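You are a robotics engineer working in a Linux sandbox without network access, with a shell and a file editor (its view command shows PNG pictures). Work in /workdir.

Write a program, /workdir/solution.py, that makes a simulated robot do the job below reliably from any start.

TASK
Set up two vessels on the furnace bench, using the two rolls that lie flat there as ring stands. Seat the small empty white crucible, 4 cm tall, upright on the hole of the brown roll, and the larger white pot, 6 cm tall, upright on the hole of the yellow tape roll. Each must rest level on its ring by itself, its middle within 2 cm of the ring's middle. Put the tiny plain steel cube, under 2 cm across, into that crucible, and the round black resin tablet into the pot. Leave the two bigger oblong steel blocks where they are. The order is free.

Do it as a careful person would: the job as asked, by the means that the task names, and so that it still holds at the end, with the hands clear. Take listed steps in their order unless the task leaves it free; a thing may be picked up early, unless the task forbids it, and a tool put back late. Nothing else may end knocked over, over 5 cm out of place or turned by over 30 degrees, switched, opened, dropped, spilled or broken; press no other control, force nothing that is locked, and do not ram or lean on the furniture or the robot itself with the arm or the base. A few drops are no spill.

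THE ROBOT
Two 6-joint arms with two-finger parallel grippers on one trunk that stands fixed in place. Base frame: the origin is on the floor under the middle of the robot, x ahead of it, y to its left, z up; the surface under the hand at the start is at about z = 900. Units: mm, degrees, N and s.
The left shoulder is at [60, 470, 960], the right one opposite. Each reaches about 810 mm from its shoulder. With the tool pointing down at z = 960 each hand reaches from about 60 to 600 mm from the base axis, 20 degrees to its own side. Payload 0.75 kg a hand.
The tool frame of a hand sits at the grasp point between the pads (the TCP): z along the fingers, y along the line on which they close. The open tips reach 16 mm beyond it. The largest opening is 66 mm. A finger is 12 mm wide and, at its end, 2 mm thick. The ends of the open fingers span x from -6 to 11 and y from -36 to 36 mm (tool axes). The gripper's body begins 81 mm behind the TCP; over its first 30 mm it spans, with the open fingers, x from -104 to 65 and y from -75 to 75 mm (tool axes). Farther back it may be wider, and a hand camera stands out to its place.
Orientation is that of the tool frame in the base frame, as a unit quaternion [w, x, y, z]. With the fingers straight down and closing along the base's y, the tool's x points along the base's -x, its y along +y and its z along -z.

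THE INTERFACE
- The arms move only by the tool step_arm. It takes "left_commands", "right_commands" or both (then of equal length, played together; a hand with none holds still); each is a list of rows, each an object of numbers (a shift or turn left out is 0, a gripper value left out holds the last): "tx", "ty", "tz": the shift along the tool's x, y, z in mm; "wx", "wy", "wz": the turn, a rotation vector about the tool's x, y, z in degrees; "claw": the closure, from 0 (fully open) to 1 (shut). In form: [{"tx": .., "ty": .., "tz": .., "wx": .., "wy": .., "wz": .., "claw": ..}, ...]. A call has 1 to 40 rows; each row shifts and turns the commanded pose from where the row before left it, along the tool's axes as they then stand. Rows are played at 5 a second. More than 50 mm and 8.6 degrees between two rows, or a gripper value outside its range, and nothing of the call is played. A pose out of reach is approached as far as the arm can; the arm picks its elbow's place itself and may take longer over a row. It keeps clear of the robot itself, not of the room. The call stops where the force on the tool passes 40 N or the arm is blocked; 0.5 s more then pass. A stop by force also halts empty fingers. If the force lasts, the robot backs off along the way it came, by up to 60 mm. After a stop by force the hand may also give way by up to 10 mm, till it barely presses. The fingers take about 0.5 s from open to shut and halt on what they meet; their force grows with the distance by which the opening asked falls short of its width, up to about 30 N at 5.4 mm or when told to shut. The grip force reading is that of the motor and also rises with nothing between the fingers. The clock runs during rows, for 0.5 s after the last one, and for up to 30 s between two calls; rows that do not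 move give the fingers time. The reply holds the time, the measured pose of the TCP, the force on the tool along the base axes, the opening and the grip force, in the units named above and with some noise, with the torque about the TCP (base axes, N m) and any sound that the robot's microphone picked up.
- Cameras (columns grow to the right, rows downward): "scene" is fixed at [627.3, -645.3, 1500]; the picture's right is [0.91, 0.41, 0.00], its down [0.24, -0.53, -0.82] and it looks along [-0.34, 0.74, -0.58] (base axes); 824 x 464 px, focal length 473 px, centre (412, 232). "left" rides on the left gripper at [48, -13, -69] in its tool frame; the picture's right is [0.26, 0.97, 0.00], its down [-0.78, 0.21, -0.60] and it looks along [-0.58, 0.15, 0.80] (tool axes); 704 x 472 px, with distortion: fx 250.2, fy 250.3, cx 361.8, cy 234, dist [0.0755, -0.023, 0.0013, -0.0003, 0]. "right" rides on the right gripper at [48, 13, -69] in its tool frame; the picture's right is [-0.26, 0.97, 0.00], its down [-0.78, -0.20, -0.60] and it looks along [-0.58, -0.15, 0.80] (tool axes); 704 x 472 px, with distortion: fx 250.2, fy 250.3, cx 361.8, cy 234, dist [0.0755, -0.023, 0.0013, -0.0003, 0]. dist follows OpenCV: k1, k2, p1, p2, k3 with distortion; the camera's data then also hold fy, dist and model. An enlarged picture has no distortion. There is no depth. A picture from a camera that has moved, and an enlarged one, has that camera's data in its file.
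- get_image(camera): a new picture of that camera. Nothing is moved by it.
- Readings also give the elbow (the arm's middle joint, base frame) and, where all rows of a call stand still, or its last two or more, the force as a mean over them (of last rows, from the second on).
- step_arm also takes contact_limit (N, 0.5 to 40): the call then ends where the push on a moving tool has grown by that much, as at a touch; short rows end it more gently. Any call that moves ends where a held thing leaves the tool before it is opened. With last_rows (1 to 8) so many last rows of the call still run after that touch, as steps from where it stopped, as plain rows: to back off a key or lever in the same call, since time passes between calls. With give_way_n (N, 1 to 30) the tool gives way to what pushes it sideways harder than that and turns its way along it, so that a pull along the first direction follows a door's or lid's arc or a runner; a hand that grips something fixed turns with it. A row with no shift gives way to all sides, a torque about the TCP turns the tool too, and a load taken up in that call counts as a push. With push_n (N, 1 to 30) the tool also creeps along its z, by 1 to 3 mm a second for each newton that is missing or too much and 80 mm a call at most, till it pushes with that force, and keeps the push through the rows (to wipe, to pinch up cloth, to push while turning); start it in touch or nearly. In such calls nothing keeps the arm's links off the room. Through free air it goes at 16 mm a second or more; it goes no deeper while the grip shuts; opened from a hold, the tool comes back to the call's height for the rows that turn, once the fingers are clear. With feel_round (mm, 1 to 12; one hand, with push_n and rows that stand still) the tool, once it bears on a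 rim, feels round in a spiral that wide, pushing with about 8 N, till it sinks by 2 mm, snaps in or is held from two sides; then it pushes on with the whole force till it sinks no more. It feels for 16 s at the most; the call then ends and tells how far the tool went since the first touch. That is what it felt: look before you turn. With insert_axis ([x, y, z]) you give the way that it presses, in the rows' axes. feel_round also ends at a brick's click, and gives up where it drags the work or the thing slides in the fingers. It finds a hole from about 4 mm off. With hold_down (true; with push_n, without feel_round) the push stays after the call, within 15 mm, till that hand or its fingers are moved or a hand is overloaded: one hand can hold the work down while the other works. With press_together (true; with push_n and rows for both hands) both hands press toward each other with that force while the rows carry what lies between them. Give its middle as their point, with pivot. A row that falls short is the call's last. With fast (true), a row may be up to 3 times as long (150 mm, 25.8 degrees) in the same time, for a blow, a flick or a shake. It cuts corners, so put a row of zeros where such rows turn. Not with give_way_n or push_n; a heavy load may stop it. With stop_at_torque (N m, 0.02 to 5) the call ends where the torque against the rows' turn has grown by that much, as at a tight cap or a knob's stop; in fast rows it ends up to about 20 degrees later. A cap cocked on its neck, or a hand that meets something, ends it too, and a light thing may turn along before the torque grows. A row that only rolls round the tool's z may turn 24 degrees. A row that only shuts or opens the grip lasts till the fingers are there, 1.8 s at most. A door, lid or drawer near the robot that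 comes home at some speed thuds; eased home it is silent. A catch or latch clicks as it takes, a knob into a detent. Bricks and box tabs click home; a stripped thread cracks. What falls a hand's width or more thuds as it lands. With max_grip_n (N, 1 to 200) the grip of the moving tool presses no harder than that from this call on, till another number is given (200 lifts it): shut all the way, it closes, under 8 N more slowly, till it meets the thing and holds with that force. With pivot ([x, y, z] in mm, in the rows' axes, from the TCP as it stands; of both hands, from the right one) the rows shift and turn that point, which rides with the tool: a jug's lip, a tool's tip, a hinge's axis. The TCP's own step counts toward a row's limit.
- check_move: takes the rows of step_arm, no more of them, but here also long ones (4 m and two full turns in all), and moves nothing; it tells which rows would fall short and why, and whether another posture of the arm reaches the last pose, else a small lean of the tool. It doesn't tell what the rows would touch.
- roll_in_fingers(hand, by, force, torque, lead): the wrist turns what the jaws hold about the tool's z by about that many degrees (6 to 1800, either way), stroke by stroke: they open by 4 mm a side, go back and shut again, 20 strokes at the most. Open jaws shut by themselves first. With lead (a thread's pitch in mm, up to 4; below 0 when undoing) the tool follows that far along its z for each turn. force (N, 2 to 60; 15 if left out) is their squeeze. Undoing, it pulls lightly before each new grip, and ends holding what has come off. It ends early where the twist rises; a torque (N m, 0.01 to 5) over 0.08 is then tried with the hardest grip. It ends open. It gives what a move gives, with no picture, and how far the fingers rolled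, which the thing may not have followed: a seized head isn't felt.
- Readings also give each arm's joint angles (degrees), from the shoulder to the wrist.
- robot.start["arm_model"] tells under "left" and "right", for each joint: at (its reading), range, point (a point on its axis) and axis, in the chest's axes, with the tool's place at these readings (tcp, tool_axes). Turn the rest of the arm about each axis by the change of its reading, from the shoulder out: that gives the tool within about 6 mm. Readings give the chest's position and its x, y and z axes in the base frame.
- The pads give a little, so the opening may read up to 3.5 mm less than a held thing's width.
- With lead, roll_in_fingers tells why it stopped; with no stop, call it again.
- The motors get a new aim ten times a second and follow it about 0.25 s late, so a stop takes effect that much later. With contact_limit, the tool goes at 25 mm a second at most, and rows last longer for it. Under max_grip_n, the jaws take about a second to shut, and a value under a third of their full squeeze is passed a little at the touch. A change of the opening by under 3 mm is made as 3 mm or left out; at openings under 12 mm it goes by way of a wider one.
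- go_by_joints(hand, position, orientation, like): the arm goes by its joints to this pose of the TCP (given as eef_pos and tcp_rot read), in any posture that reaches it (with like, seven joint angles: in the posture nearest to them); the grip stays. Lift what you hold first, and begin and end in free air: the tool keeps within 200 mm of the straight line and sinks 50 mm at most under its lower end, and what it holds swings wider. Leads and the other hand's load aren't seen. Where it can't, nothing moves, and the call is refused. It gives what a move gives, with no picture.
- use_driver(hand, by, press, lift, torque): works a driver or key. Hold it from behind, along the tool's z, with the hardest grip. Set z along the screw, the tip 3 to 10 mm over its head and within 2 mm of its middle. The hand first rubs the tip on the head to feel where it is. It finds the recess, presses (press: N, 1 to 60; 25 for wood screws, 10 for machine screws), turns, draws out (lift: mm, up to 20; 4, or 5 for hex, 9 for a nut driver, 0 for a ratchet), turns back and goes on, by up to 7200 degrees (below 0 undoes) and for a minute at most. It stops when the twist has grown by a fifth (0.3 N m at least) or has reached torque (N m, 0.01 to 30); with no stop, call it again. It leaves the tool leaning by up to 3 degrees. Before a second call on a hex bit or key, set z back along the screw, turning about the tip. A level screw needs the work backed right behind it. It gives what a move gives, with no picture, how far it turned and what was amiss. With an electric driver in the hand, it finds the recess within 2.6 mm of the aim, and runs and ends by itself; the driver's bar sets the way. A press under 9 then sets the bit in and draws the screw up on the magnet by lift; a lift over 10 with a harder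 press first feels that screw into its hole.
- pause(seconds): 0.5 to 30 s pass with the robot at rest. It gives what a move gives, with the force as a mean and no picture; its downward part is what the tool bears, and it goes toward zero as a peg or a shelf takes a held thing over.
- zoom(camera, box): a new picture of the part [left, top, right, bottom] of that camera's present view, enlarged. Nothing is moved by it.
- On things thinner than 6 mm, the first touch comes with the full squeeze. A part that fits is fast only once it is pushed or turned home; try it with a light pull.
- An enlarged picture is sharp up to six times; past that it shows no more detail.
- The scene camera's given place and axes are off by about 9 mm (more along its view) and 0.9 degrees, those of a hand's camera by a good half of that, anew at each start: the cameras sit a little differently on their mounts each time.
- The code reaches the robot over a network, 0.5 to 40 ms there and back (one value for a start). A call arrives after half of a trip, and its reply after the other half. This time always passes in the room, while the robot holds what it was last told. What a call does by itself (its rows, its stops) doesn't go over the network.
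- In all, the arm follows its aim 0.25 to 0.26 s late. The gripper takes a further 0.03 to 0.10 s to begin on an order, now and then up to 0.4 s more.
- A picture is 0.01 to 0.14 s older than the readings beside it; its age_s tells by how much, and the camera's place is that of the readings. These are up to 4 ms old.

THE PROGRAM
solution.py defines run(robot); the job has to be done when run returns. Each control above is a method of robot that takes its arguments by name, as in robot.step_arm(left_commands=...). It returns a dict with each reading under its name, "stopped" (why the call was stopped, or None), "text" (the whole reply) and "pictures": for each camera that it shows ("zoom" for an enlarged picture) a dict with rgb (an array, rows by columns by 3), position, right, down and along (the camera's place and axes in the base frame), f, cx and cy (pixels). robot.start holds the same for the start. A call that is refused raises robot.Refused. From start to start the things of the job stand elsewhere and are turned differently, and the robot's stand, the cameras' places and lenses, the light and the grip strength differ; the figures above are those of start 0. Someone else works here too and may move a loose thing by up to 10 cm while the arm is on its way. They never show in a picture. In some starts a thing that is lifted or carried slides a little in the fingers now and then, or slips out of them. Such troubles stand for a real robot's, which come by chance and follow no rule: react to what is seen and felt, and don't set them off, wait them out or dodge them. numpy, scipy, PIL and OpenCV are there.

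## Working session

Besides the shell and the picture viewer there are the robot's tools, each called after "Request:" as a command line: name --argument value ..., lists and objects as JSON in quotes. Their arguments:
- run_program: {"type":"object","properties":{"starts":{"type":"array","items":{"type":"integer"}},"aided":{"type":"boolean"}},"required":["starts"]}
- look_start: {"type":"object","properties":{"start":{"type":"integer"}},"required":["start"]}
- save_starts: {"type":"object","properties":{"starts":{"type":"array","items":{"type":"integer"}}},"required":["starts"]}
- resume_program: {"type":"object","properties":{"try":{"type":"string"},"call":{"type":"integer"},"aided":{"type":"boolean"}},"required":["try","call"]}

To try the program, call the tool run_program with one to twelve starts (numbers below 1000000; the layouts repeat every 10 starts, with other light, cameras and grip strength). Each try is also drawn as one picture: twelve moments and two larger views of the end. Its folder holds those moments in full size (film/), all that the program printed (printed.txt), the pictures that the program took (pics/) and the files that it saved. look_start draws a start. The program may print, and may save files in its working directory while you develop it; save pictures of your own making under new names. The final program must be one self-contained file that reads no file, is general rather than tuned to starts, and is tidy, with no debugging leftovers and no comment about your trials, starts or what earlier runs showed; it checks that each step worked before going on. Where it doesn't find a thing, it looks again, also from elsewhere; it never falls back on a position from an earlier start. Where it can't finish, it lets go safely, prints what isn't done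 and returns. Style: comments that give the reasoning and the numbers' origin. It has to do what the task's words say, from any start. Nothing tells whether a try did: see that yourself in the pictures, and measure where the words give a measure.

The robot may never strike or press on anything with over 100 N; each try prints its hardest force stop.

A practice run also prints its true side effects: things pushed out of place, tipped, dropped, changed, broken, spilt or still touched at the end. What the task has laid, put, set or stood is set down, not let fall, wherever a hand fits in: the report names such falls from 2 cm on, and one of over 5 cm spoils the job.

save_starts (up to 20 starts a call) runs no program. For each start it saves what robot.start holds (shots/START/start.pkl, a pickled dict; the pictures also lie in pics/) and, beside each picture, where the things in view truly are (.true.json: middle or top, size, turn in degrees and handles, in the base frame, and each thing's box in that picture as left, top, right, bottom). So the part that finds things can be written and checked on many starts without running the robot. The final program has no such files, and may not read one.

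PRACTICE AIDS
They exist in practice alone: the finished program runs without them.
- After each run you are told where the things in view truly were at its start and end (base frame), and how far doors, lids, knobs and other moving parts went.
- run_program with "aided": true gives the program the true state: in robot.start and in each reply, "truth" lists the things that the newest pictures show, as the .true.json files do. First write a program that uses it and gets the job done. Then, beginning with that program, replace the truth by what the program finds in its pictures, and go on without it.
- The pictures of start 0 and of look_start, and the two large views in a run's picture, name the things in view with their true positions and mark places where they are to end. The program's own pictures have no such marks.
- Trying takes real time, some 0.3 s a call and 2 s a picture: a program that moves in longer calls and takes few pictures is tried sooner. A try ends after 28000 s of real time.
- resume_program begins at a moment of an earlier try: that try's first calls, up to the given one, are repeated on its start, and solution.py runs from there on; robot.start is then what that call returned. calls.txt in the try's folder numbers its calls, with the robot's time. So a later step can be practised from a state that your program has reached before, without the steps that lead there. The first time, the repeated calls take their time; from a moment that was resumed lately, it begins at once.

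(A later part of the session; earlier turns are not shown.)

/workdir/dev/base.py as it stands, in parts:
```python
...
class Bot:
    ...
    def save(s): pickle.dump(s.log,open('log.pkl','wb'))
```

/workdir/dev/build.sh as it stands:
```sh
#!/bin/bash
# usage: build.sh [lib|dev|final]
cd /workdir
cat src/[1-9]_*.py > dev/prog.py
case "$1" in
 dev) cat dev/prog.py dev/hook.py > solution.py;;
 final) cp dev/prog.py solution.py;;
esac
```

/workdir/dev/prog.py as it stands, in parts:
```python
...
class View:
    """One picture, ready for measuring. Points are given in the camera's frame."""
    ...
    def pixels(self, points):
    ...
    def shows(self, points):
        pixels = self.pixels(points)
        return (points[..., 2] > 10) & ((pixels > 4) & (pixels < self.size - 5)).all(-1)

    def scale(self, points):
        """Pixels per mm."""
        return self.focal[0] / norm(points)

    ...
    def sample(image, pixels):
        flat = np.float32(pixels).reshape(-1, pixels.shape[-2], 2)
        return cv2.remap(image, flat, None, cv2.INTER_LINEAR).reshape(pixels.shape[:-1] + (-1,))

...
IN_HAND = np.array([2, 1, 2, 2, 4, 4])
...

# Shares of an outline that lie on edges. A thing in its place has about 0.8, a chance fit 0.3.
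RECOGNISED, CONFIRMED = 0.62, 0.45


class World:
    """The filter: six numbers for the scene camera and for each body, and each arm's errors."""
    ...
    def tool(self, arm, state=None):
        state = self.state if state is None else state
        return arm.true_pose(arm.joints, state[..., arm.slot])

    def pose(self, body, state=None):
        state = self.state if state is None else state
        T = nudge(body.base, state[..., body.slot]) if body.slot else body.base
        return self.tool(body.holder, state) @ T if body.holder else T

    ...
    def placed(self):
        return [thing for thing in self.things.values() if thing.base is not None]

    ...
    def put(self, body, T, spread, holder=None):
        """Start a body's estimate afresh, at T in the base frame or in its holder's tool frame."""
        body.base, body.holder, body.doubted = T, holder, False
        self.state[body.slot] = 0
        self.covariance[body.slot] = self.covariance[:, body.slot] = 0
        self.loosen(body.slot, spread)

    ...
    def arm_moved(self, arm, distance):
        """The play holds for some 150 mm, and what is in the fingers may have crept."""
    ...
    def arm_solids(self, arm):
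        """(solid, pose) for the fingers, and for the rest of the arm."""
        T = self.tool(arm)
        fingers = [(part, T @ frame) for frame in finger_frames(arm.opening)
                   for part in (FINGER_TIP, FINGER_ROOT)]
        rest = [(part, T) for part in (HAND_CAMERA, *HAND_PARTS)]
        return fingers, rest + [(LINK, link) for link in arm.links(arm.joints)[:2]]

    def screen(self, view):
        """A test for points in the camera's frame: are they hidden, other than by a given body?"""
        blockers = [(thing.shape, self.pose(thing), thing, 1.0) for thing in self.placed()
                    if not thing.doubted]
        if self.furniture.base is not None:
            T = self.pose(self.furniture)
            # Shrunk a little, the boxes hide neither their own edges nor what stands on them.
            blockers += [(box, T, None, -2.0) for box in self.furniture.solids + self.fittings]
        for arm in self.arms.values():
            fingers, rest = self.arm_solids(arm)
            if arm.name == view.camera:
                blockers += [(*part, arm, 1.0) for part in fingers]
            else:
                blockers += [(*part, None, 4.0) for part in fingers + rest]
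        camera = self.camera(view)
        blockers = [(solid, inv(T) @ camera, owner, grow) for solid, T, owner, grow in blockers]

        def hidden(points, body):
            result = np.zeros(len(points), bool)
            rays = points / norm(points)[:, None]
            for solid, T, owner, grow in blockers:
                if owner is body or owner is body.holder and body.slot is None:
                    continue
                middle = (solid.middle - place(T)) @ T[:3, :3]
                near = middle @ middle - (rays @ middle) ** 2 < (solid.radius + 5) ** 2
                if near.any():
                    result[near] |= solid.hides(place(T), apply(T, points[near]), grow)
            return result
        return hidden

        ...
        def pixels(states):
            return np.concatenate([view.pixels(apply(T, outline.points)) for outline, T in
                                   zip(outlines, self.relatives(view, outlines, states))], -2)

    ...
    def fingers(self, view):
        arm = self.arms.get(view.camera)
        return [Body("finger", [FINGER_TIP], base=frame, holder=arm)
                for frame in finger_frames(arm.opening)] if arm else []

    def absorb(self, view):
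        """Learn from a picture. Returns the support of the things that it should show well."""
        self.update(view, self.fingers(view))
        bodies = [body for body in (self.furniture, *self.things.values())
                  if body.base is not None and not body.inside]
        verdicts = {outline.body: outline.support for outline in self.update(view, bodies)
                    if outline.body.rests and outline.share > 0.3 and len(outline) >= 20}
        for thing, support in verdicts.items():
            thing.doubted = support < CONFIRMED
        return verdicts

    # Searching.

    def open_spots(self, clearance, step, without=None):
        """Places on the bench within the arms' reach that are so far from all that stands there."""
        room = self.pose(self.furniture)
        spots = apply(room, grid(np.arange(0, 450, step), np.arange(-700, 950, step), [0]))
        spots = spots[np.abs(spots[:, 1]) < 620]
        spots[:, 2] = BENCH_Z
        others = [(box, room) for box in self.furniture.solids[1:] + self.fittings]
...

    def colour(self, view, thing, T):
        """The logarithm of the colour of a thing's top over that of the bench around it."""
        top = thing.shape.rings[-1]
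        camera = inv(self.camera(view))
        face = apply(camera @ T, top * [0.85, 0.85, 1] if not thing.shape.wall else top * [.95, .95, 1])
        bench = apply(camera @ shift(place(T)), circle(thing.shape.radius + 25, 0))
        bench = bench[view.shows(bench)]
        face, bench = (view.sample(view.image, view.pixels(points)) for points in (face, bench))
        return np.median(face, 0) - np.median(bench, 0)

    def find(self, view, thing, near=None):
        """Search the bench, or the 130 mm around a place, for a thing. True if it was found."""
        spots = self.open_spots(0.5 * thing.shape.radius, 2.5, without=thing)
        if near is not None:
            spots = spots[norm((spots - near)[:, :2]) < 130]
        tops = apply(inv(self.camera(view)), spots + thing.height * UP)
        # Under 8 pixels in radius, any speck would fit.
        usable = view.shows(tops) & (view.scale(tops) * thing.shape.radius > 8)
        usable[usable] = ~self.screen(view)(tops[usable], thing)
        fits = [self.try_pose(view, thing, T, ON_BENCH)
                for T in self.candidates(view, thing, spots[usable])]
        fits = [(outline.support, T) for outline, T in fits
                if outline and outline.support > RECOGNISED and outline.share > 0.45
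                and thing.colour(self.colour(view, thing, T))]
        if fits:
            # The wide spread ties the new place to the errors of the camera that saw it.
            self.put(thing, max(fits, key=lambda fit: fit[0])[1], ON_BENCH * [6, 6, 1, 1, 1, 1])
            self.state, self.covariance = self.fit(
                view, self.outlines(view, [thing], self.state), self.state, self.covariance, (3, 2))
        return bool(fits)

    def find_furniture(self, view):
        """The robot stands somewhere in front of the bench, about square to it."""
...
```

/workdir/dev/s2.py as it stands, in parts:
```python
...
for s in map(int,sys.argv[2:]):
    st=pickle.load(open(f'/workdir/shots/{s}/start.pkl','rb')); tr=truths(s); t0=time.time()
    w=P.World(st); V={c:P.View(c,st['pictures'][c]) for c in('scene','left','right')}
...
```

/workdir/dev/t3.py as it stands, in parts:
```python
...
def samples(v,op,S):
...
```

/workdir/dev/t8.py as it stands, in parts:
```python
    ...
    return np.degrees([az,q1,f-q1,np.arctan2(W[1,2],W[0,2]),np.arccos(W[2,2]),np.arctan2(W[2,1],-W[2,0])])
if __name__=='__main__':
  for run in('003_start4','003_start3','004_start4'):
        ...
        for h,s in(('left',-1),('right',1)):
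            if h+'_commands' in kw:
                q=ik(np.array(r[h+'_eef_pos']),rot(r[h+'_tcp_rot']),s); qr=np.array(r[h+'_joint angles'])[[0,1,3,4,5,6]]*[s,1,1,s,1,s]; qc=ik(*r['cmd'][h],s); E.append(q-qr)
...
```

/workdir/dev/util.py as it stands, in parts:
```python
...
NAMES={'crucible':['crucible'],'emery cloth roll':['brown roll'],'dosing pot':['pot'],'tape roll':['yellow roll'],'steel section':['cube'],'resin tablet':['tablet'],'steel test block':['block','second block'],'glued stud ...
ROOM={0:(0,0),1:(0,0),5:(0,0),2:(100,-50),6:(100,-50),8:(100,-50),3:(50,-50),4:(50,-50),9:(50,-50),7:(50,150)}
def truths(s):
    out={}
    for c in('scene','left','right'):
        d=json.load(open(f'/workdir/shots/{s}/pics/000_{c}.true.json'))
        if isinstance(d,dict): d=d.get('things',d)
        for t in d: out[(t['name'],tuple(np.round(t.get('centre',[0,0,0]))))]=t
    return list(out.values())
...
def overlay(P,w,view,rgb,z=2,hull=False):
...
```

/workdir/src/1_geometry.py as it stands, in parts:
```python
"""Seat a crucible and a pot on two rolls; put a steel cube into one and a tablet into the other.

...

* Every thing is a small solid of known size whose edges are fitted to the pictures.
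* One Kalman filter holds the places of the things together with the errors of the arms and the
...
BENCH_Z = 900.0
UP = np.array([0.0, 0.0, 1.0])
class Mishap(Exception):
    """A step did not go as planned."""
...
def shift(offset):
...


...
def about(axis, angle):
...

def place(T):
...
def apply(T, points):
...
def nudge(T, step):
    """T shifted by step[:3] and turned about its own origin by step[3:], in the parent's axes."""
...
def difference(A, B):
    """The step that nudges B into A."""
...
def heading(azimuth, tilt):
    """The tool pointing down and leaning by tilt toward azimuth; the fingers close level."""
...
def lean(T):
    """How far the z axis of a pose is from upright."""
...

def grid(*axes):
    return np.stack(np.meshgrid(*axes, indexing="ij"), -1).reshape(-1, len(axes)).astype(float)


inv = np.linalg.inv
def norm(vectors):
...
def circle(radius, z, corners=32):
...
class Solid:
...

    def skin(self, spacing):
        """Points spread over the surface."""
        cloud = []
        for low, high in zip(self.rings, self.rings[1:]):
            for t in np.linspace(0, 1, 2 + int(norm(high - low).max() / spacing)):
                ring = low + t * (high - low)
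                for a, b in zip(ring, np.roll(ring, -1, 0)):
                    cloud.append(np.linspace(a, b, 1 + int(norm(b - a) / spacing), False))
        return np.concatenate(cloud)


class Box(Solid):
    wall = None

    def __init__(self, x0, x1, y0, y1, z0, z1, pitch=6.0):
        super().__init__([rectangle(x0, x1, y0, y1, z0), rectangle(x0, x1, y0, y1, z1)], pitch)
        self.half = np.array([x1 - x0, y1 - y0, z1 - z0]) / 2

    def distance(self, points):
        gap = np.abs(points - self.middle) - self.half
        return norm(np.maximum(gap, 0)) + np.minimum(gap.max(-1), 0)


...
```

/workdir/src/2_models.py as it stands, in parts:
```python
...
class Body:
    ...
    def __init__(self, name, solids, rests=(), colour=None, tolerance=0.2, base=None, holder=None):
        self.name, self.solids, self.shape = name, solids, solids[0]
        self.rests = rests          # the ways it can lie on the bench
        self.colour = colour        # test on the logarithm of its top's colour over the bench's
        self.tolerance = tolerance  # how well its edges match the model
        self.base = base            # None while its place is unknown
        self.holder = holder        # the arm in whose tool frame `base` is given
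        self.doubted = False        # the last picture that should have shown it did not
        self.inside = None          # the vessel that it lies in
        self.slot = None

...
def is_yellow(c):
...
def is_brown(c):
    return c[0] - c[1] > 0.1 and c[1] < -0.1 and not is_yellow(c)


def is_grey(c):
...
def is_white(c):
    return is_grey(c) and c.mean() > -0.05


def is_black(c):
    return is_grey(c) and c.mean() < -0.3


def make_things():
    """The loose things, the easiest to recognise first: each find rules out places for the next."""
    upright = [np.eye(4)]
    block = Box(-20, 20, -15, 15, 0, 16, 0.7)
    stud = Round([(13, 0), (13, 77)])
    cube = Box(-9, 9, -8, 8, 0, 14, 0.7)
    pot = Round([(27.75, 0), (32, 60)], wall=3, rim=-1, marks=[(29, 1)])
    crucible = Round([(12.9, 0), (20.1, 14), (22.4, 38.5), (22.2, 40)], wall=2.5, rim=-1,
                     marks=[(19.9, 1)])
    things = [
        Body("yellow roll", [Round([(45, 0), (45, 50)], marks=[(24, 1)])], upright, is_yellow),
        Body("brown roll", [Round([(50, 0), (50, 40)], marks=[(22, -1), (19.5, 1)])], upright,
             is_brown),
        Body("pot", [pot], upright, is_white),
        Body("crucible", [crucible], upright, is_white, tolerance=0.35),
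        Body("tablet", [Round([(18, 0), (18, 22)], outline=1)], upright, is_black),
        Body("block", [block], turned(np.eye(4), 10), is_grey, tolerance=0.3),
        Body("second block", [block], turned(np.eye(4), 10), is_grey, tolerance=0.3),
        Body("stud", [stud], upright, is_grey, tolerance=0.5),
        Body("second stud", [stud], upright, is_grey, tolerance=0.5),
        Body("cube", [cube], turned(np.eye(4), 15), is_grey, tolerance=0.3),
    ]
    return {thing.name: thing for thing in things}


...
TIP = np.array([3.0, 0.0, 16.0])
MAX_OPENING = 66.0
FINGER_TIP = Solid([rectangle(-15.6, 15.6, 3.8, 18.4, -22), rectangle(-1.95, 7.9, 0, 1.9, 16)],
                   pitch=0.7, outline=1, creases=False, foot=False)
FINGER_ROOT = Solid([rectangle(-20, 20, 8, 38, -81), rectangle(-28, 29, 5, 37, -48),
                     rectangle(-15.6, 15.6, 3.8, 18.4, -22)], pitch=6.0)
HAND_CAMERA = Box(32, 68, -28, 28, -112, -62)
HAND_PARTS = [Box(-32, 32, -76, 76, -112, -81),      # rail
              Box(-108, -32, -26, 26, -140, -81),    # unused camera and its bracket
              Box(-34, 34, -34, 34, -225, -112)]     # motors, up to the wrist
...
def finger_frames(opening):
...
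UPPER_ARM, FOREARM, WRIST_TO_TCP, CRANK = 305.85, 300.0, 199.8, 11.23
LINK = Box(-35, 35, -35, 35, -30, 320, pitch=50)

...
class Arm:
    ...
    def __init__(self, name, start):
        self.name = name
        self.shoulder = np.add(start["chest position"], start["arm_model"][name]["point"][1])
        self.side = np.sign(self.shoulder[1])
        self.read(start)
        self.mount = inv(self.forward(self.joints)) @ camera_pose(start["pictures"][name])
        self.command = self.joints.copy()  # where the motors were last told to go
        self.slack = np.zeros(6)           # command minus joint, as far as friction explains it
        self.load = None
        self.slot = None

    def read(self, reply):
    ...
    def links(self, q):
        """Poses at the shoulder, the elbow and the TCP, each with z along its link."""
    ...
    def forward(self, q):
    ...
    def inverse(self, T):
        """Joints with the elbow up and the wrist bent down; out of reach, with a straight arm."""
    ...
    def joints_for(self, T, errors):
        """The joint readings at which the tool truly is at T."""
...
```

View /workdir/v/m.png

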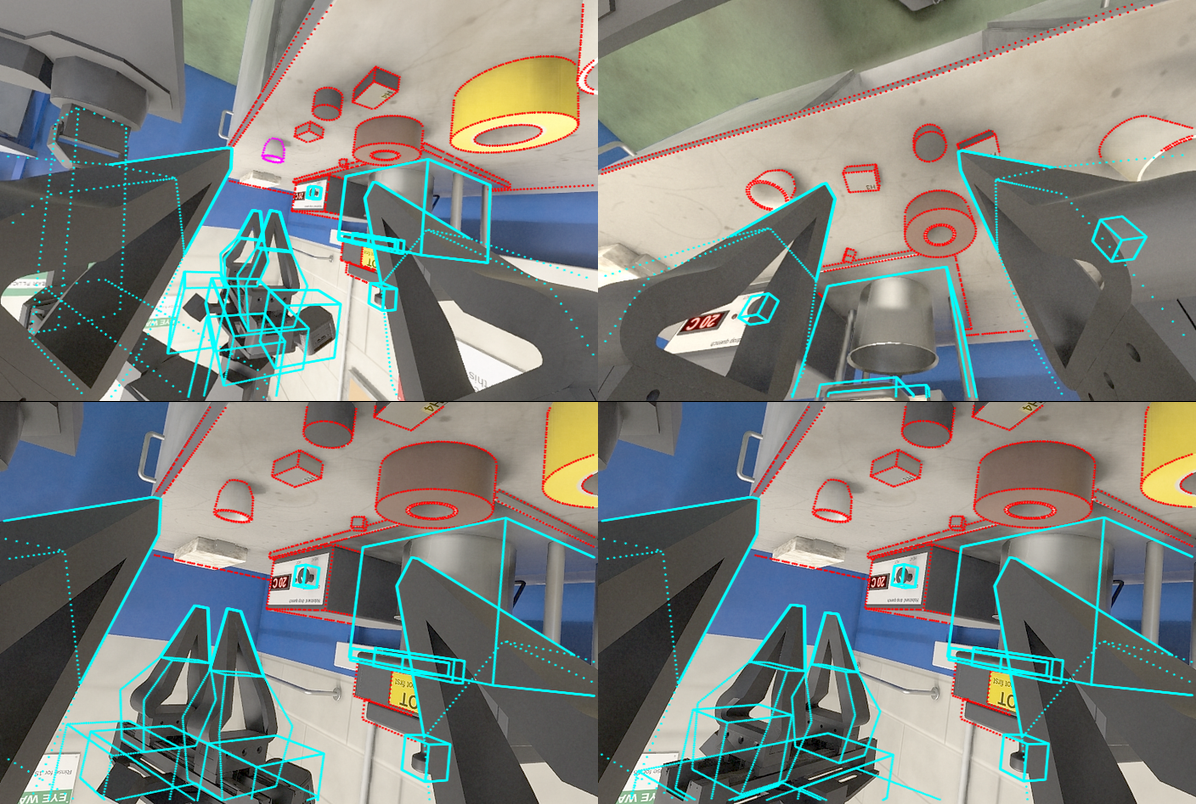

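```bash
cd /workdir; python - <<'E'
p='/workdir/src/1_geometry.py'; s=open(p).read()
a=s.index("    def skin(self, spacing):"); b=s.index("class Box(Solid):")
s=s[:a]+'''    def skin(self, spacing):
        """Points spread over the surface; the corners are among them."""
        caps = self.rings[[0, -1]].mean(1, keepdims=True) + 0 * self.rings[0]
        rings, cloud = [caps[0], *self.rings, caps[1]], []
        for low, high in zip(rings, rings[1:]):
            for t in np.linspace(0, 1, 2 + int(norm(high - low).max() / spacing)):
                ring = low + t * (high - low)
                for a, b in zip(ring, np.roll(ring, -1, 0)):
                    cloud.append(np.linspace(a, b, 1 + int(norm(b - a) / spacing), False))
        cloud = np.concatenate([*self.rings, *cloud])
        return cloud[np.unique(cloud // (0.6 * spacing), axis=0, return_index=True)[1]]


'''+s[b:]
s=s.replace('''def grid(*axes):''','''def azimuth_of(T):
    """The azimuth of a tool pose, or the yaw of an upright thing: both have a level y axis."""
    return np.degrees(np.arctan2(-T[..., 0, 1], T[..., 1, 1]))


def line(A, B, pace):
    """Poses on the straight way from A (left out) to B, at most `pace` mm or 6 degrees apart."""
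    step = difference(B, A)
    count = int(max(norm(step[:3]) / pace, norm(step[3:]) / 6)) + 1
    return nudge(A, np.outer(np.arange(1, count + 1) / count, step))


def grid(*axes):''')
open(p,'w').write(s)

p='/workdir/src/2_models.py'; s=open(p).read()
s=s.replace("HAND_CAMERA = Box(32, 68, -28, 28, -112, -62)","HAND_CAMERA = Box(32, 70, -30, 30, -112, -62)")
s=s.replace('''        self.inside = None          # the vessel that it lies in
''','''        self.last_seen = None       # where to search first when it is missing
        self.inside = None          # the vessel that it lies in
''')
s=s.replace('''    return c[0] - c[1] > 0.1 and c[1] < -0.1 and not is_yellow(c)''','''    return c[0] - c[1] > 0.04 and not is_yellow(c)''')
s=s.replace('''    return is_grey(c) and c.mean() > -0.05''','''    return is_grey(c) and c.mean() > -0.15''')
s=s.replace('''    return is_grey(c) and c.mean() < -0.3''','''    return is_grey(c) and c.mean() < -0.28''')
s=s.replace('''        self.slack = np.zeros(6)           # command minus joint, as far as friction explains it
''','')
s=s.replace("LINK = Box(-35, 35, -35, 35, -30, 320, pitch=50)","LINK = Box(-40, 40, -40, 40, -30, 330, pitch=50)")
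open(p,'w').write(s)

p='/workdir/src/3_sight.py'; s=open(p).read()
s=s.replace('''# Shares of an outline that lie on edges. A thing in its place has about 0.8, a chance fit 0.3.
RECOGNISED, CONFIRMED = 0.62, 0.45
''','''# Shares of an outline that lie on edges: about 0.8 for a thing in its place, 0.1 for one that has
# gone. The best chance fit on a whole bench has 0.3, and more if the outline has few samples.
CONFIRMED, GONE = 0.45, 0.25


def recognised(outline):
    return outline.share > 0.45 and outline.support > 0.33 + 1.6 / np.sqrt(len(outline))
''')
a=s.index("    def absorb(self, view):"); b=s.index("    # Searching.")
s=s[:a]+'''    def absorb(self, view):
        """Learn from a picture. Returns the things that it shows where they were believed to be."""
        self.update(view, self.fingers(view))
        bodies = [body for body in (self.furniture, *self.things.values()) if body.base is not None]
        confirmed = []
        for outline in self.update(view, bodies):
            thing = outline.body
            if outline.support > CONFIRMED:
                confirmed.append(thing)
                thing.doubted = False
            elif (thing is not self.furniture and outline.share > 0.4
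                  and outline.scale * thing.shape.radius > 22):
                thing.doubted, thing.last_seen = True, place(self.pose(thing))
                if outline.support < GONE and not thing.holder:
                    thing.base = None
        return confirmed

'''+s[b:]
s=s.replace('''        blockers = [(thing.shape, self.pose(thing), thing, 1.0) for thing in self.placed()
                    if not thing.doubted]
''','''        blockers = [(thing.shape, self.pose(thing), thing, 1.0) for thing in self.placed()]
''')
a=s.index("    def colour(self, view, thing, T):"); b=s.index("    def find(self, view, thing, near=None):")
s=s[:a]+'''    def shade(self, view, points, body):
        """The median colour, as a logarithm, at those of some points that are in sight."""
        points = apply(inv(self.camera(view)), points)
        points = points[view.shows(points) & ~self.screen(view)(points, body)]
        if not len(points):
            return np.full(3, np.nan)
        return np.median(view.sample(view.image, view.pixels(points)), 0)

    def colour(self, view, thing, T):
        """The colour of a thing's top, or of its rim, against the bench around it."""
        inset = 0.95 if thing.shape.wall else 0.8
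        top = apply(T, thing.shape.rings[-1] * [inset, inset, 1])
        bench = circle(thing.shape.radius + 20, BENCH_Z) + place(T) * [1, 1, 0]
        return self.shade(view, top, thing) - self.shade(view, bench, None)

'''+s[b:]
s=s.replace('''                if owner is body or owner is body.holder and body.slot is None:
                    continue
''','''                if owner and body and owner in (body, body.solids[0]):
                    continue
''')
s=s.replace('''                blockers += [(*part, arm, 1.0) for part in fingers]
''','''                blockers += [(solid, T, FINGER_TIP, 1.0) for solid, T in fingers]
''')
s=s.replace('''                if outline and outline.support > RECOGNISED and outline.share > 0.45
                and thing.colour(self.colour(view, thing, T))]''','''                if outline and recognised(outline) and thing.colour(self.colour(view, thing, T))]''')
open(p,'w').write(s)
E
cat > src/4_motion.py <<'E'


# ---------------------------------------------------------------------------------------------
# Choosing poses and ways.
# ---------------------------------------------------------------------------------------------

# The joints' ranges, less a reserve. With a straighter elbow, friction alone reads as the 40 N
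# that stop a move; with a straighter wrist, its two rolls swing about.
LOWEST = np.array([-170, -95, 38, -110, 18, -165])
HIGHEST = np.array([170, 65, 165, 110, 122, 165])

# Surface points of the arm, each part with the margin that it keeps beyond an obstacle's own.
TIP_SKIN, ROOT_SKIN, LINK_SKIN = FINGER_TIP.skin(2.5), FINGER_ROOT.skin(10), LINK.skin(30)
HAND_SKINS = [part.skin(14) for part in (HAND_CAMERA, *HAND_PARTS)]
AMPLE = 20.0  # more room than this is worth nothing
TRAVEL_ROOM = 10.0  # a moving tool strays from its line by up to this much


class Planner:
    """What an arm would meet with a given opening, and with a thing `held` at a pose in the tool.

    The `partner` is the thing that the fingers are meant to come close to.
    """

    def __init__(self, world, arm, opening, busy=None, held=None, partner=None):
        self.arm, self.errors, self.start = arm, world.state[arm.slot], world.tool(arm)
        self.loaded = held is not None
        self.parts = [(0, LINK_SKIN, 10), (1, LINK_SKIN, 10)]
        self.parts += [(2, skin, 6) for skin in HAND_SKINS]
        for frame in finger_frames(opening):
            self.parts += [(2, apply(frame, TIP_SKIN), 0), (2, apply(frame, ROOT_SKIN), 3)]
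        if self.loaded:
            self.parts.append((2, apply(held, busy.shape.skin(6)), 0))
        room = inv(world.pose(world.furniture))
        bench, plate, *tall = world.furniture.solids + world.fittings
        self.obstacles = [(bench, room, 2.5), (plate, room, 3)] + [(box, room, 6) for box in tall]
        self.obstacles += [(thing.shape, inv(world.pose(thing)), 1 if thing is partner else 4)
                           for thing in world.placed() if thing is partner or thing is not busy]
        for other in world.arms.values():
            if other is not arm:
                self.obstacles += [(box, inv(T), 40) for box, T in world.arm_solids(other)[1]]

    def joints(self, poses):
        return self.arm.joints_for(poses, self.errors)

    def strain(self, poses):
        """The cost of the postures; infinite beyond the joints' ranges."""
        q = self.joints(poses)
        _, _, elbow, roll, wrist, spin = q.T
        cost = (0.04 * np.maximum(60 - elbow, 0) ** 2 + 3 * (roll / 60) ** 2 + 5 * (spin / 90) ** 2
                + 0.5 * np.maximum(np.abs(wrist - 72) - 38, 0))
        return np.where(((q > LOWEST) & (q < HIGHEST)).all(-1), cost, np.inf)

    def room(self, poses):
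        """For each pose, the least gap to anything, beyond the margins."""
        room = np.full(len(poses), AMPLE)
        frames = (*self.arm.links(self.arm.inverse(poses))[:2], poses)
        for solid, T, margin in self.obstacles:
            local = [T @ frame for frame in frames]
            for link, cloud, own in self.parts:
                middle = cloud.mean(0, keepdims=True)
                rough = solid.distance(apply(local[link], middle))[:, 0] - norm(cloud - middle).max()
                near = rough - margin - own < room
                if near.any():
                    gap = solid.distance(apply(local[link][near], cloud)).min(1)
                    room[near] = np.minimum(room[near], gap - margin - own)
        return room

    def cost(self, *stages):
        """The cost of passing through several stacks of poses: strain and lack of room."""
        cost = np.max([self.strain(poses) for poses in stages], 0)
        room = np.full(len(cost), AMPLE)
        for poses in stages:
            alive = np.isfinite(cost) & (room >= 0)
            if alive.any():
                room[alive] = np.minimum(room[alive], self.room(poses[alive]))
        return np.where(room >= 0, cost + 40 / (1 + np.abs(room)), np.inf)

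    def waypoints(self, goal):
        """The start and the goal, and poses above and behind them and their midpoint."""
        middle = nudge(self.start, difference(goal, self.start) / 2)
        offsets = shift(grid([0, -70, -150], [0], [0, 30, 70, 130]))
        poses = []
        for T in (self.start, goal, middle):
            outward = place(T) - self.arm.shoulder
            neutral = np.degrees(np.arctan2(outward[1], outward[0])) - azimuth_of(T)
            poses += [offsets[1:] @ T, offsets[::3] @ nudge(T, [0, 0, 0, 0, 0, neutral])]
        poses = np.concatenate(poses)
        poses = poses[np.isfinite(self.strain(poses))]
        return np.concatenate([[self.start, goal], poses[self.room(poses) > TRAVEL_ROOM]])

    def passable(self, A, B):
        poses = np.concatenate([[A], line(A, B, 12)])
        q = self.joints(poses)
        if ((q < np.minimum(LOWEST, q[0] - 1)) | (q > np.maximum(HIGHEST, q[0] + 1))).any():
            return False
        if np.abs(np.diff(q, axis=0)).max() > 25:
            return False
        # Near an end that has little room itself, the way need only open up gradually.
        room = self.room(poses)
        needed = [room[end] - 0.5 + norm(place(poses) - place(poses[end])) / 10 for end in (0, -1)]
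        return (room >= np.minimum(np.min(needed, 0), TRAVEL_ROOM)).all()

    def route(self, goal):
        """The corners of the shortest clear way. Only the legs of the best way so far are tested."""
        nodes = self.waypoints(goal)
        steps = difference(nodes[:, None], nodes[None])
        lengths = norm(steps[..., :3]) + norm(steps[..., 3:]) + 40
        if self.loaded:  # a load is carried low, in case it slips
            heights = place(nodes)[:, 2] - BENCH_Z
            lengths *= 1 + (heights[:, None] + heights) / 200
        np.fill_diagonal(lengths, 0)
        clear = set()
        while True:
            distances, before = dijkstra(lengths, indices=0, return_predecessors=True)
            if not np.isfinite(distances[1]):
                raise Mishap(f"there is no clear way for the {self.arm.name} hand")
            way = [1]
            while way[0] != 0:
                way.insert(0, before[way[0]])
            for a, b in zip(way, way[1:]):
                if (a, b) not in clear and not self.passable(nodes[a], nodes[b]):
                    lengths[a, b] = 0
                    break
                clear.add((a, b))
            else:
                return nodes[way[1:]]


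# ---------------------------------------------------------------------------------------------
# Moving and looking.
# ---------------------------------------------------------------------------------------------

# A joint stops short of its command by its friction, around an offset from the arm's weight
# (degrees, from readings after moves in both directions).
FRICTION = np.array([0.2, 0.85, 0.6, 0.3, 0.4, 0.3])
DROOP = np.array([0, -0.3, -0.2, 0, 0, 0])

BRISK, CAREFUL, GENTLE = 30, 18, 5  # mm in a row, at five rows a second


class Driver:
    """The robot's calls; each reply goes into the world."""

    def __init__(self, robot):
        self.robot, self.world = robot, World(robot.start)
        self.arms, self.things = self.world.arms, self.world.things

    def play(self, arm, rows, **options):
        try:
            reply = self.robot.step_arm(**{arm.name + "_commands": rows}, **options)
        except self.robot.Refused as refusal:
            raise Mishap(f"a move was refused: {refusal}")
        before = arm.forward(arm.joints)
        for each in self.arms.values():
            each.read(reply)
        step = difference(arm.forward(arm.joints), before)
        self.world.arm_moved(arm, norm(step[:3]) + 3 * norm(step[3:]))
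        if reply["stopped"]:
            arm.command = arm.joints.copy()
            raise Mishap(f"the {arm.name} arm stopped: {reply['stopped']}")

    def follow(self, arm, poses):
        """Move the tool through true poses, leading each joint by its friction."""
        path = arm.joints_for(poses, self.world.state[arm.slot])
        lead = np.clip(arm.command - arm.joints, DROOP - FRICTION - 0.5, DROOP + FRICTION + 0.5)
        commands = [arm.command]
        for before, q in zip([arm.joints, *path], path):
            # A wish to turn by a tenth of a degree takes the lead right across to that side.
            lead = np.clip(lead + 20 * (q - before), np.minimum(lead, DROOP - FRICTION),
                           np.maximum(lead, DROOP + FRICTION))
            step = difference(arm.forward(q + lead), arm.forward(commands[-1]))
            count = int(max(norm(step[:3]) / 45, norm(step[3:]) / 8)) + 1  # the rows' limits
            commands += list(np.linspace(commands[-1], q + lead, count + 1)[1:])
        # The last row stands still, so that the next picture shows the hand at rest.
        commands = np.array(commands + commands[-1:])
        T = arm.forward(commands)
        steps = difference(inv(T[:-1]) @ T[1:], np.eye(4))
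        rows = [dict(zip(("tx", "ty", "tz", "wx", "wy", "wz"), step)) for step in steps.tolist()]
        for first in range(0, len(rows), 40):
            self.play(arm, rows[first:first + 40])
            arm.command = commands[min(first + 40, len(rows))]

    def miss(self, arm, T):
        """How far the tool is from a pose, counting a degree as half a millimetre."""
        step = difference(T, self.world.tool(arm))
        return max(norm(step[:3]), norm(step[3:]) / 2)

    def go(self, arm, T, pace, within=np.inf):
        """Go straight to a pose, and correct what the readings then show beyond `within`."""
        for _ in range(4):
            self.follow(arm, line(self.world.tool(arm), T, pace))
            if self.miss(arm, T) < within:
                break

    def planner(self, arm, **options):
        held = inv(self.world.tool(arm)) @ self.world.pose(arm.load) if arm.load else None
        return Planner(self.world, arm, arm.opening, arm.load, held, **options)

    def travel(self, arm, goal):
        corners = [self.world.tool(arm), *self.planner(arm).route(goal)]
        pace = CAREFUL if arm.load else BRISK
        self.follow(arm, np.concatenate([line(A, B, pace) for A, B in zip(corners, corners[1:])]))

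    def open_to(self, arm, opening, **options):
        self.play(arm, [{"claw": float(np.clip(1 - opening / MAX_OPENING, 0, 1))}, {}], **options)

    def picture(self, camera, around=None, span=None):
        """A new view, enlarged to `span` mm around a point if given; None if that is out of sight."""
        if around is None:
            view = View(camera, self.robot.get_image(camera=camera)["pictures"][camera])
        else:
            whole = View(camera, self.robot.start["pictures"][camera])
            point = apply(inv(self.world.camera(whole)), around[None])
            if not whole.shows(point)[0]:
                return None
            half = whole.size * np.clip(span * whole.scale(point) / whole.size[1], 1 / 12, 1 / 2)
            middle = np.clip(whole.pixels(point)[0], half, whole.size - half)
            box = [int(edge) for edge in (*(middle - half), *(middle + half))]
            view = View(camera, self.robot.zoom(camera=camera, box=box)["pictures"]["zoom"])
        if camera in self.arms:  # the joints creep a little even at rest
            arm = self.arms[camera]
            arm.joints = arm.inverse(view.given @ inv(arm.mount))
        return view

    def study(self, view, near=None):
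        """Take in a view and search it for what is missing. Returns the things that it shows."""
        if view is None:
            return []
        shown = self.world.absorb(view)
        for thing in self.things.values():
            if not thing.holder and not thing.inside and (thing.base is None or thing.doubted):
                if self.world.find(view, thing, near):
                    shown.append(thing)
        return shown
E
cat > src/5_job.py <<'E'


# ---------------------------------------------------------------------------------------------
# The job.
# ---------------------------------------------------------------------------------------------

PAIRS = (("cube", "crucible", "brown roll"), ("tablet", "pot", "yellow roll"))

# For each thing: heights of the fingertips above its foot, and the best tilt of the tool.
# The vessels are held above their centres of mass. The pot's rim is only 2 mm narrower than the
# open hand, so it is taken aslant, lower down. The contents are held near their tops, so that
# they reach down into the vessels, which the fingers enter by about 15 mm only.
GRIPS = {"cube": ((6, 8), 0), "tablet": ((17,), 0), "crucible": ((30,), 20), "pot": ((32, 26), 40)}
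AZIMUTHS, TILTS = np.arange(0, 360, 15), np.arange(0, 66, 5)
GRIP_FORCE = 15  # N; some thirty times the weight of these things
STANDOFF = 45    # the hand stops and looks this far from a thing

# The crucible is as wide as the brown roll's hole 13 mm above its foot. The pot's foot is wider
# than the tape's hole. The floors of both vessels are 6 mm thick.
SINKS = {"crucible": 13, "pot": 0}
FLOOR = 6


def backed(poses, distance):
    return poses @ shift(-distance * UP)


def raised(poses, distance):
    return shift(distance * UP) @ poses


class Stand:
    """A goal: the thing stands upright at a height over a partner's foot, or on a free spot."""

    def __init__(self, world, partner=None, height=0, spot=None):
        self.world, self.partner, self.height, self.spot = world, partner, height, spot
        self.rise = 20 + (partner.height - height if partner else 0)

    def point(self):
        return place(self.world.pose(self.partner)) + self.height * UP if self.partner else self.spot

    def ends(self, thing, held):
        """The tool poses to choose from, and what each costs beyond strain and lack of room."""
        T = inv(held)
        return shift(self.point()) @ about("z", AZIMUTHS - azimuth_of(T)) @ T, 0

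    def opening(self, width):
        return min(width + 16, MAX_OPENING)


class Fill(Stand):
    """A goal: the thing is let go as deep in a vessel as the fingers can reach."""

    def __init__(self, world, vessel):
        super().__init__(world, vessel, vessel.height)
        self.rise = 0

    def ends(self, thing, held):
        azimuth, tilt, depth = grid(AZIMUTHS[::2], TILTS[:7:2], np.arange(18, 3, -1)).T
        # The part of the fingers that passes the rim is kept in its middle.
        poses = raised(heading(azimuth, tilt) @ shift(10 * UP - TIP), 0)
        poses = shift(self.point() + np.outer(10 - depth, UP)) @ poses
        lowest = apply(poses @ held, thing.shape.rings.reshape(-1, 3))[..., 2].min(1)
        fall = lowest - (self.point()[2] - self.height + FLOOR)
        return poses, 12 * fall + 0.3 * tilt

    def opening(self, width):
        return width + 2


class Job(Driver):

    # Finding things.

    def survey(self):
        """Find the furniture, then the things, beginning with the pictures that are there."""
        views = [View(camera, self.robot.start["pictures"][camera])
                 for camera in ("scene", "left", "right")]
        for retry in range(3):
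            if self.world.find_furniture(views[0]):
                break
            self.robot.pause(seconds=1.0)
            views[0] = self.picture("scene")
        else:
            raise Mishap("the bench is not to be seen")
        self.study(views[0])
        front = place(self.world.pose(self.world.furniture))[0]
        for y in (-330, 0, 330):
            self.study(self.picture("scene", np.array([front + 150, y, BENCH_Z]), 170))
        for view in views[1:]:
            self.study(view)

    def vantage(self, point, avoid=()):
        """An arm and a pose from which its camera sees a point, other than from earlier places."""
        azimuth, tilt, distance = grid(AZIMUTHS, TILTS[:7:2], [110, 170]).T
        poses = shift(point) @ heading(azimuth, tilt) @ shift(np.outer(-distance, UP))
        best = (np.inf, None, None)
        for arm in self.arms.values():
            cost = self.planner(arm).cost(poses) + 0.2 * tilt
            eyes = place(poses @ arm.mount)
            for eye in avoid:
                cost += np.maximum(120 - norm(eyes - eye), 0) / 2
            k = cost.argmin()
            best = min(best, (cost[k], arm, poses[k]), key=lambda option: option[0])
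        return best[1:]

    def hunt(self, *things):
        """Look for missing things where they were last seen, then all over the bench."""
        def missing():
            return [thing for thing in things if thing.base is None or thing.doubted]

        eyes = []
        front = place(self.world.pose(self.world.furniture))[0]
        sweep = [np.array([front + x, y, BENCH_Z]) for x in (190, 80)
                 for y in (-330, -110, 110, 330, -520, 520)]
        hints = [thing.last_seen * [1, 1, 0] + BENCH_Z * UP for thing in missing()
                 if thing.last_seen is not None]
        for point in hints:
            self.study(self.picture("scene", point, 130))
        for point in 2 * hints + sweep:
            if not missing():
                return
            try:
                arm, T = self.vantage(point, eyes)
                if arm:
                    self.take_over(arm)
                    self.travel(arm, T)
                    eyes.append(place(T @ arm.mount))
                    self.study(self.picture(arm.name))
            except Mishap as mishap:
                print(mishap)
        if missing():
            raise Mishap("not found: " + ", ".join(thing.name for thing in missing()))

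    def watch(self, arm, *things):
        """Look with the hand's camera. The given things must be there; the scene camera may help."""
        shown = self.study(self.picture(arm.name), place(self.world.tool(arm)))
        for thing in filter(None, things):
            if thing not in shown:
                self.study(self.picture("scene", place(self.world.tool(arm)), 130))
                if thing.base is None or thing.doubted:
                    raise Mishap(f"the {thing.name} is not where it was")

    # Planning.

    def grips(self, thing):
        """Tool poses for taking a thing, about its foot, with their widths and their keys."""
        heights, best_tilt = GRIPS[thing.name]
        boxy = isinstance(thing.shape, Box)
        yaw = azimuth_of(self.world.pose(thing)) if boxy else 0
        azimuth, tilt, height = grid(AZIMUTHS[::6] if boxy else AZIMUTHS, TILTS, heights).T
        poses = shift(np.outer(height, UP)) @ heading(yaw + azimuth, tilt) @ shift(-TIP)
        widths = (2 * thing.shape.half[np.where(azimuth % 180, 0, 1)] if boxy else
                  2 * np.interp(height, thing.shape.heights, thing.shape.radii))
        return poses, widths, 0.2 * np.abs(tilt - best_tilt) + 2 * np.abs(height - heights[0])

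    def best_end(self, arm, thing, held, width, goal):
        """The cost and the index of the best tool pose for letting a thing go at a goal."""
        poses, cost = goal.ends(thing, held)
        planner = Planner(self.world, arm, goal.opening(width), thing, partner=goal.partner)
        cost = cost + planner.cost(poses, backed(poses, 20), backed(poses, STANDOFF))
        cost = cost + np.where(np.isfinite(planner.strain(raised(poses, goal.rise))), 0, np.inf)
        return cost.min(), cost.argmin()

    def plan(self, thing, goal):
        """The cheapest (arm, index of the grip, opening) that takes a thing to a goal, or None."""
        grips, widths, liking = self.grips(thing)
        T = self.world.pose(thing)
        poses = shift(place(T)) @ grips
        best, choice = np.inf, None
        for arm, spare in itertools.product(self.arms.values(), (24, 10)):
            opening = min(widths.max() + spare, MAX_OPENING)
            cost = liking + (24 - spare) + Planner(self.world, arm, opening, partner=thing).cost(
                *(backed(poses, distance) for distance in (0, 8, 16, 28, STANDOFF)))
            cost += Planner(self.world, arm, widths.max(), thing).cost(raised(poses, 25)) / 4
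            tried = set()
            for k in np.argsort(cost):
                # Grips that differ only in azimuth have the same choices at the goal.
                kind = tuple(np.round(grips[k, 2], 2))
                if cost[k] < best and kind not in tried:
                    tried.add(kind)
                    end = self.best_end(arm, thing, inv(poses[k]) @ T, widths[k], goal)[0]
                    if cost[k] + end < best:
                        best, choice = cost[k] + end, (arm, k, opening)
        return choice

    # Handling things.

    def park(self, arm):
        T = shift([220, arm.shoulder[1], BENCH_Z + 220]) @ heading(0, 0)
        if self.miss(arm, T) > 30:
            self.travel(arm, T)

    def take_over(self, arm):
        """Get the other arm out of the way."""
        for other in self.arms.values():
            if other is not arm:
                self.park(other)

    def close_in(self, arm, aim, within, *things):
        """Go to a pose that depends on what is seen, until a picture shows the tool there."""
        for _ in range(3):
            if self.miss(arm, aim()) > 60:
                raise Mishap("the aim has jumped")
            self.go(arm, aim(), GENTLE, 0.7 * within)
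            before = aim()
            self.watch(arm, *things)
            if norm(place(aim()) - place(before)) > 10:
                raise Mishap("a thing has been moved")
            if self.miss(arm, aim()) < within:
                break

    def pick(self, arm, thing, k, opening):
        """Take a thing with its k-th grip and lift it. Returns the width between the fingers."""
        def aim(distance=0):
            return backed(shift(place(self.world.pose(thing))) @ self.grips(thing)[0][k], distance)

        width = self.grips(thing)[1][k]
        self.take_over(arm)
        self.open_to(arm, opening)
        planned = aim(STANDOFF)
        self.travel(arm, planned)
        self.watch(arm, thing)
        if norm(place(aim(STANDOFF)) - place(planned)) > 10:
            raise Mishap(f"the {thing.name} is not where it was")
        self.close_in(arm, lambda: aim(25), 1.5, thing)
        self.close_in(arm, aim, 1.2, thing)
        self.open_to(arm, 0, max_grip_n=GRIP_FORCE)
        # The pads give by up to 3.5 mm.
        if not -5 < arm.opening - width < 3:
            raise Mishap(f"the fingers closed to {arm.opening:.0f} mm, not on the {thing.name}")
        held = inv(self.world.tool(arm)) @ self.world.pose(thing)
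        held[1, 3] -= apply(held, thing.shape.middle[None])[0, 1]  # the fingers have centred it
        self.world.put(thing, held, IN_HAND, arm)
        arm.load = thing
        self.go(arm, raised(self.world.tool(arm), 25), GENTLE)
        self.watch(arm, thing)
        return width

    def deliver(self, arm, width, goal):
        thing = arm.load

        def held():
            return inv(self.world.tool(arm)) @ self.world.pose(thing)

        def aim(height=0):
            return raised(goal.ends(thing, held())[0][k], height)

        for _ in range(3):
            cost, k = self.best_end(arm, thing, held(), width, goal)
            if not np.isfinite(cost):
                raise Mishap(f"the {thing.name} cannot be brought to its place")
            lowest = apply(aim() @ held(), thing.shape.rings)[..., 2].min()
            rise = 18 + (place(self.world.pose(goal.partner))[2] + goal.partner.height - lowest
                         if goal.partner else 0)
            planned = aim(rise)
            self.travel(arm, planned)
            self.watch(arm, thing, goal.partner)
            if norm(place(aim(rise)) - place(planned)) < 10:
                break
        else:
            raise Mishap(f"the place for the {thing.name} keeps changing")
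        self.close_in(arm, lambda: aim(rise - 10), 1.2, thing, goal.partner)
        if isinstance(goal, Fill):
            self.close_in(arm, lambda: aim(6), 1.0, goal.partner)
            self.go(arm, aim(), GENTLE / 2)
        else:
            self.close_in(arm, lambda: aim(4), 1.2, thing)
            # The joints are soft: 2 mm beyond the touch press with about 3 N.
            self.go(arm, aim(-2), GENTLE / 2)
        T = self.world.pose(thing)
        self.open_to(arm, goal.opening(width))
        arm.load = None
        if isinstance(goal, Fill):
            thing.base = thing.holder = None
            thing.inside = goal.partner
        else:
            self.world.put(thing, shift(goal.point()) @ about("z", azimuth_of(T)),
                           [3, 3, 2, 3, 3, 3])
        self.go(arm, backed(self.world.tool(arm), STANDOFF), GENTLE)
        self.watch(arm)

    def transfer(self, thing, goal):
        choice = self.plan(thing, goal)
        if choice:
            print(f"{choice[0].name} hand: the {thing.name} to",
                  f"the {goal.partner.name}" if goal.partner else "a free spot")
            self.deliver(choice[0], self.pick(choice[0], thing, *choice[1:]), goal)
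        return bool(choice)

    def work(self):
        self.survey()
        for names in PAIRS:
            content, vessel, roll = (self.things[name] for name in names)
            self.hunt(content, vessel, roll)
            print(self.transfer(content, Fill(self.world, vessel)))
            print(self.transfer(vessel, Stand(self.world, roll, roll.height - SINKS[vessel.name])))
        for arm in self.arms.values():
            self.park(arm)


def run(robot):
    Job(robot).work()
E
cat > dev/hook.py <<'E'


# ================= development hook =================
import pickle as _pickle, time as _time, traceback as _tb, sys as _sys
_sys.path.insert(0,'/workdir/dev')
import util as _U
_run=run
class _Spy:
    def __init__(s,robot): s._r=robot; s.start=robot.start; s.Refused=robot.Refused; s.log=[('start',{},robot.start)]; s.truth={}; s.note(robot.start)
    def note(s,r):
        for t in r.get('truth',[]) or []: s.truth[t['name']]=t
    def __getattr__(s,name):
        f=getattr(s._r,name)
        def g(**kw):
            r=f(**kw); s.note(r); c=dict(r)
            if c.get('pictures'): c['pictures']={k:dict(p,rgb=cv2.imencode('.png',p['rgb'],[cv2.IMWRITE_PNG_COMPRESSION,1])[1]) for k,p in c['pictures'].items()}
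            s.log.append((name,kw,c)); return r
        return g
def run(robot):
    spy=_Spy(robot); F=open('trace.txt','w'); me=_sys.modules.get(__name__) or type('M',(),globals())
    M=type('M',(),{k:staticmethod(v) if callable(v) else v for k,v in globals().items() if k in('apply','place')})
    tr=lambda *a:print(len(spy.log)-1,*a,file=F,flush=True)
    study,follow,open_to,update=Driver.study,Driver.follow,Driver.open_to,World.update; last={}
    def upd(s,view,bodies):
        o=update(s,view,bodies); last['o']=o; return o
    def st(s,view,near=None):
        if view is None: return []
        w=s.world; arm=w.arms.get(view.camera); T0=w.tool(arm) if arm else None
        r=study(s,view,near); out=[]
        for o in last['o']:
            if o.body is not w.furniture: out.append('%s %.2f/%d%s'%(o.body.name[:6],o.support,len(o),'?' if o.body.doubted else ''))
        tr('LOOK',view.camera,int(view.focal[0]),'; '.join(out),'| new',[b.name for b in r if b not in [o.body for o in last['o'] if o.support>CONFIRMED]],'| dtool',difference(w.tool(arm),T0).round(1) if arm else '')
        for t in spy.log[-1][2].get('truth',[]) or []:
            for n in _U.NAMES.get(t['name'],[]):
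                b=w.things[n]
                if n in('cube','tablet','pot','crucible') and (b.holder or b.inside or (b.base is not None and b in r and arm and norm(place(w.pose(b))-place(w.tool(arm)))<90)):
                    tr('    true',n,t['centre'],'tilt',t['tilt'],'z',t['foot_top_z'],*(('est',apply(w.pose(b),(b.height/2*UP)[None])[0].round(1),'lean %.1f'%lean(w.pose(b))) if b.base is not None else ()))
        if arm and arm.load: tr('    held',difference(inv(w.tool(arm))@w.pose(arm.load),arm.load.base).round(1))
        if view.rgb is not None: _U.overlay(M,w,view,view.rgb,1).save('o%03d_%s.jpg'%(len(spy.log)-1,view.camera),quality=88)
        return r
    def fo(s,arm,poses,*a,**k):
        try: follow(s,arm,poses,*a,**k)
        finally:
            r=spy.log[-1][2]; T=poses[-1]
            tr('MOVE',arm.name,len(poses),'to',place(T).round(1),'az %.0f tilt %.0f'%(azimuth_of(T),180-lean(T)),'miss',difference(s.world.tool(arm),T).round(1),'lead',(arm.command-arm.joints).round(2),'q',arm.joints.round(0),'F %.0f'%norm(np.array(r[arm.name+'_wrist_force'])),r['stopped'] or '')
    def op(s,arm,opening,**k):
        try: open_to(s,arm,opening,**k)
        finally: tr('CLAW',arm.name,round(float(opening),1),'->',arm.opening,spy.log[-1][2][arm.name+'_gripper_force'])
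    vi=View.__init__
    def v_(s,c,p): vi(s,c,p); s.rgb=p['rgb']
    View.__init__=v_; Driver.study,Driver.follow,Driver.open_to,World.update=st,fo,op,upd
    np.set_printoptions(suppress=True,linewidth=250); t0=_time.time(); c0=_time.process_time()
    import builtins; pr=builtins.print
    globals()['print']=lambda *a,**k:(pr(*a,**k),None if 'file' in k else tr('##',*a))
    try: _run(spy)
    except Exception: pr(_tb.format_exc()[-900:]); tr(_tb.format_exc())
    finally:
        View.__init__=vi; Driver.study,Driver.follow,Driver.open_to,World.update=study,follow,open_to,update
        _pickle.dump(spy.log,open('log.pkl','wb')); pr('calls',len(spy.log),'real %.0f cpu %.0f'%(_time.time()-t0,_time.process_time()-c0))
E
dev/build.sh dev; cd dev; cat > p1.py <<'E'
from util import *
import prog as P
def world(s,job=None):
    st=pickle.load(open(f'/workdir/shots/{s}/start.pkl','rb')); tr=truths(s)+truths((s+10)%20)
    R=type('R',(),{'start':st}); j=P.Job(R); w=j.world
    w.put(w.furniture,P.shift([250+ROOM[s%10][0],-220+ROOM[s%10][1],900]),np.zeros(6)); seen=set()
    for t in tr:
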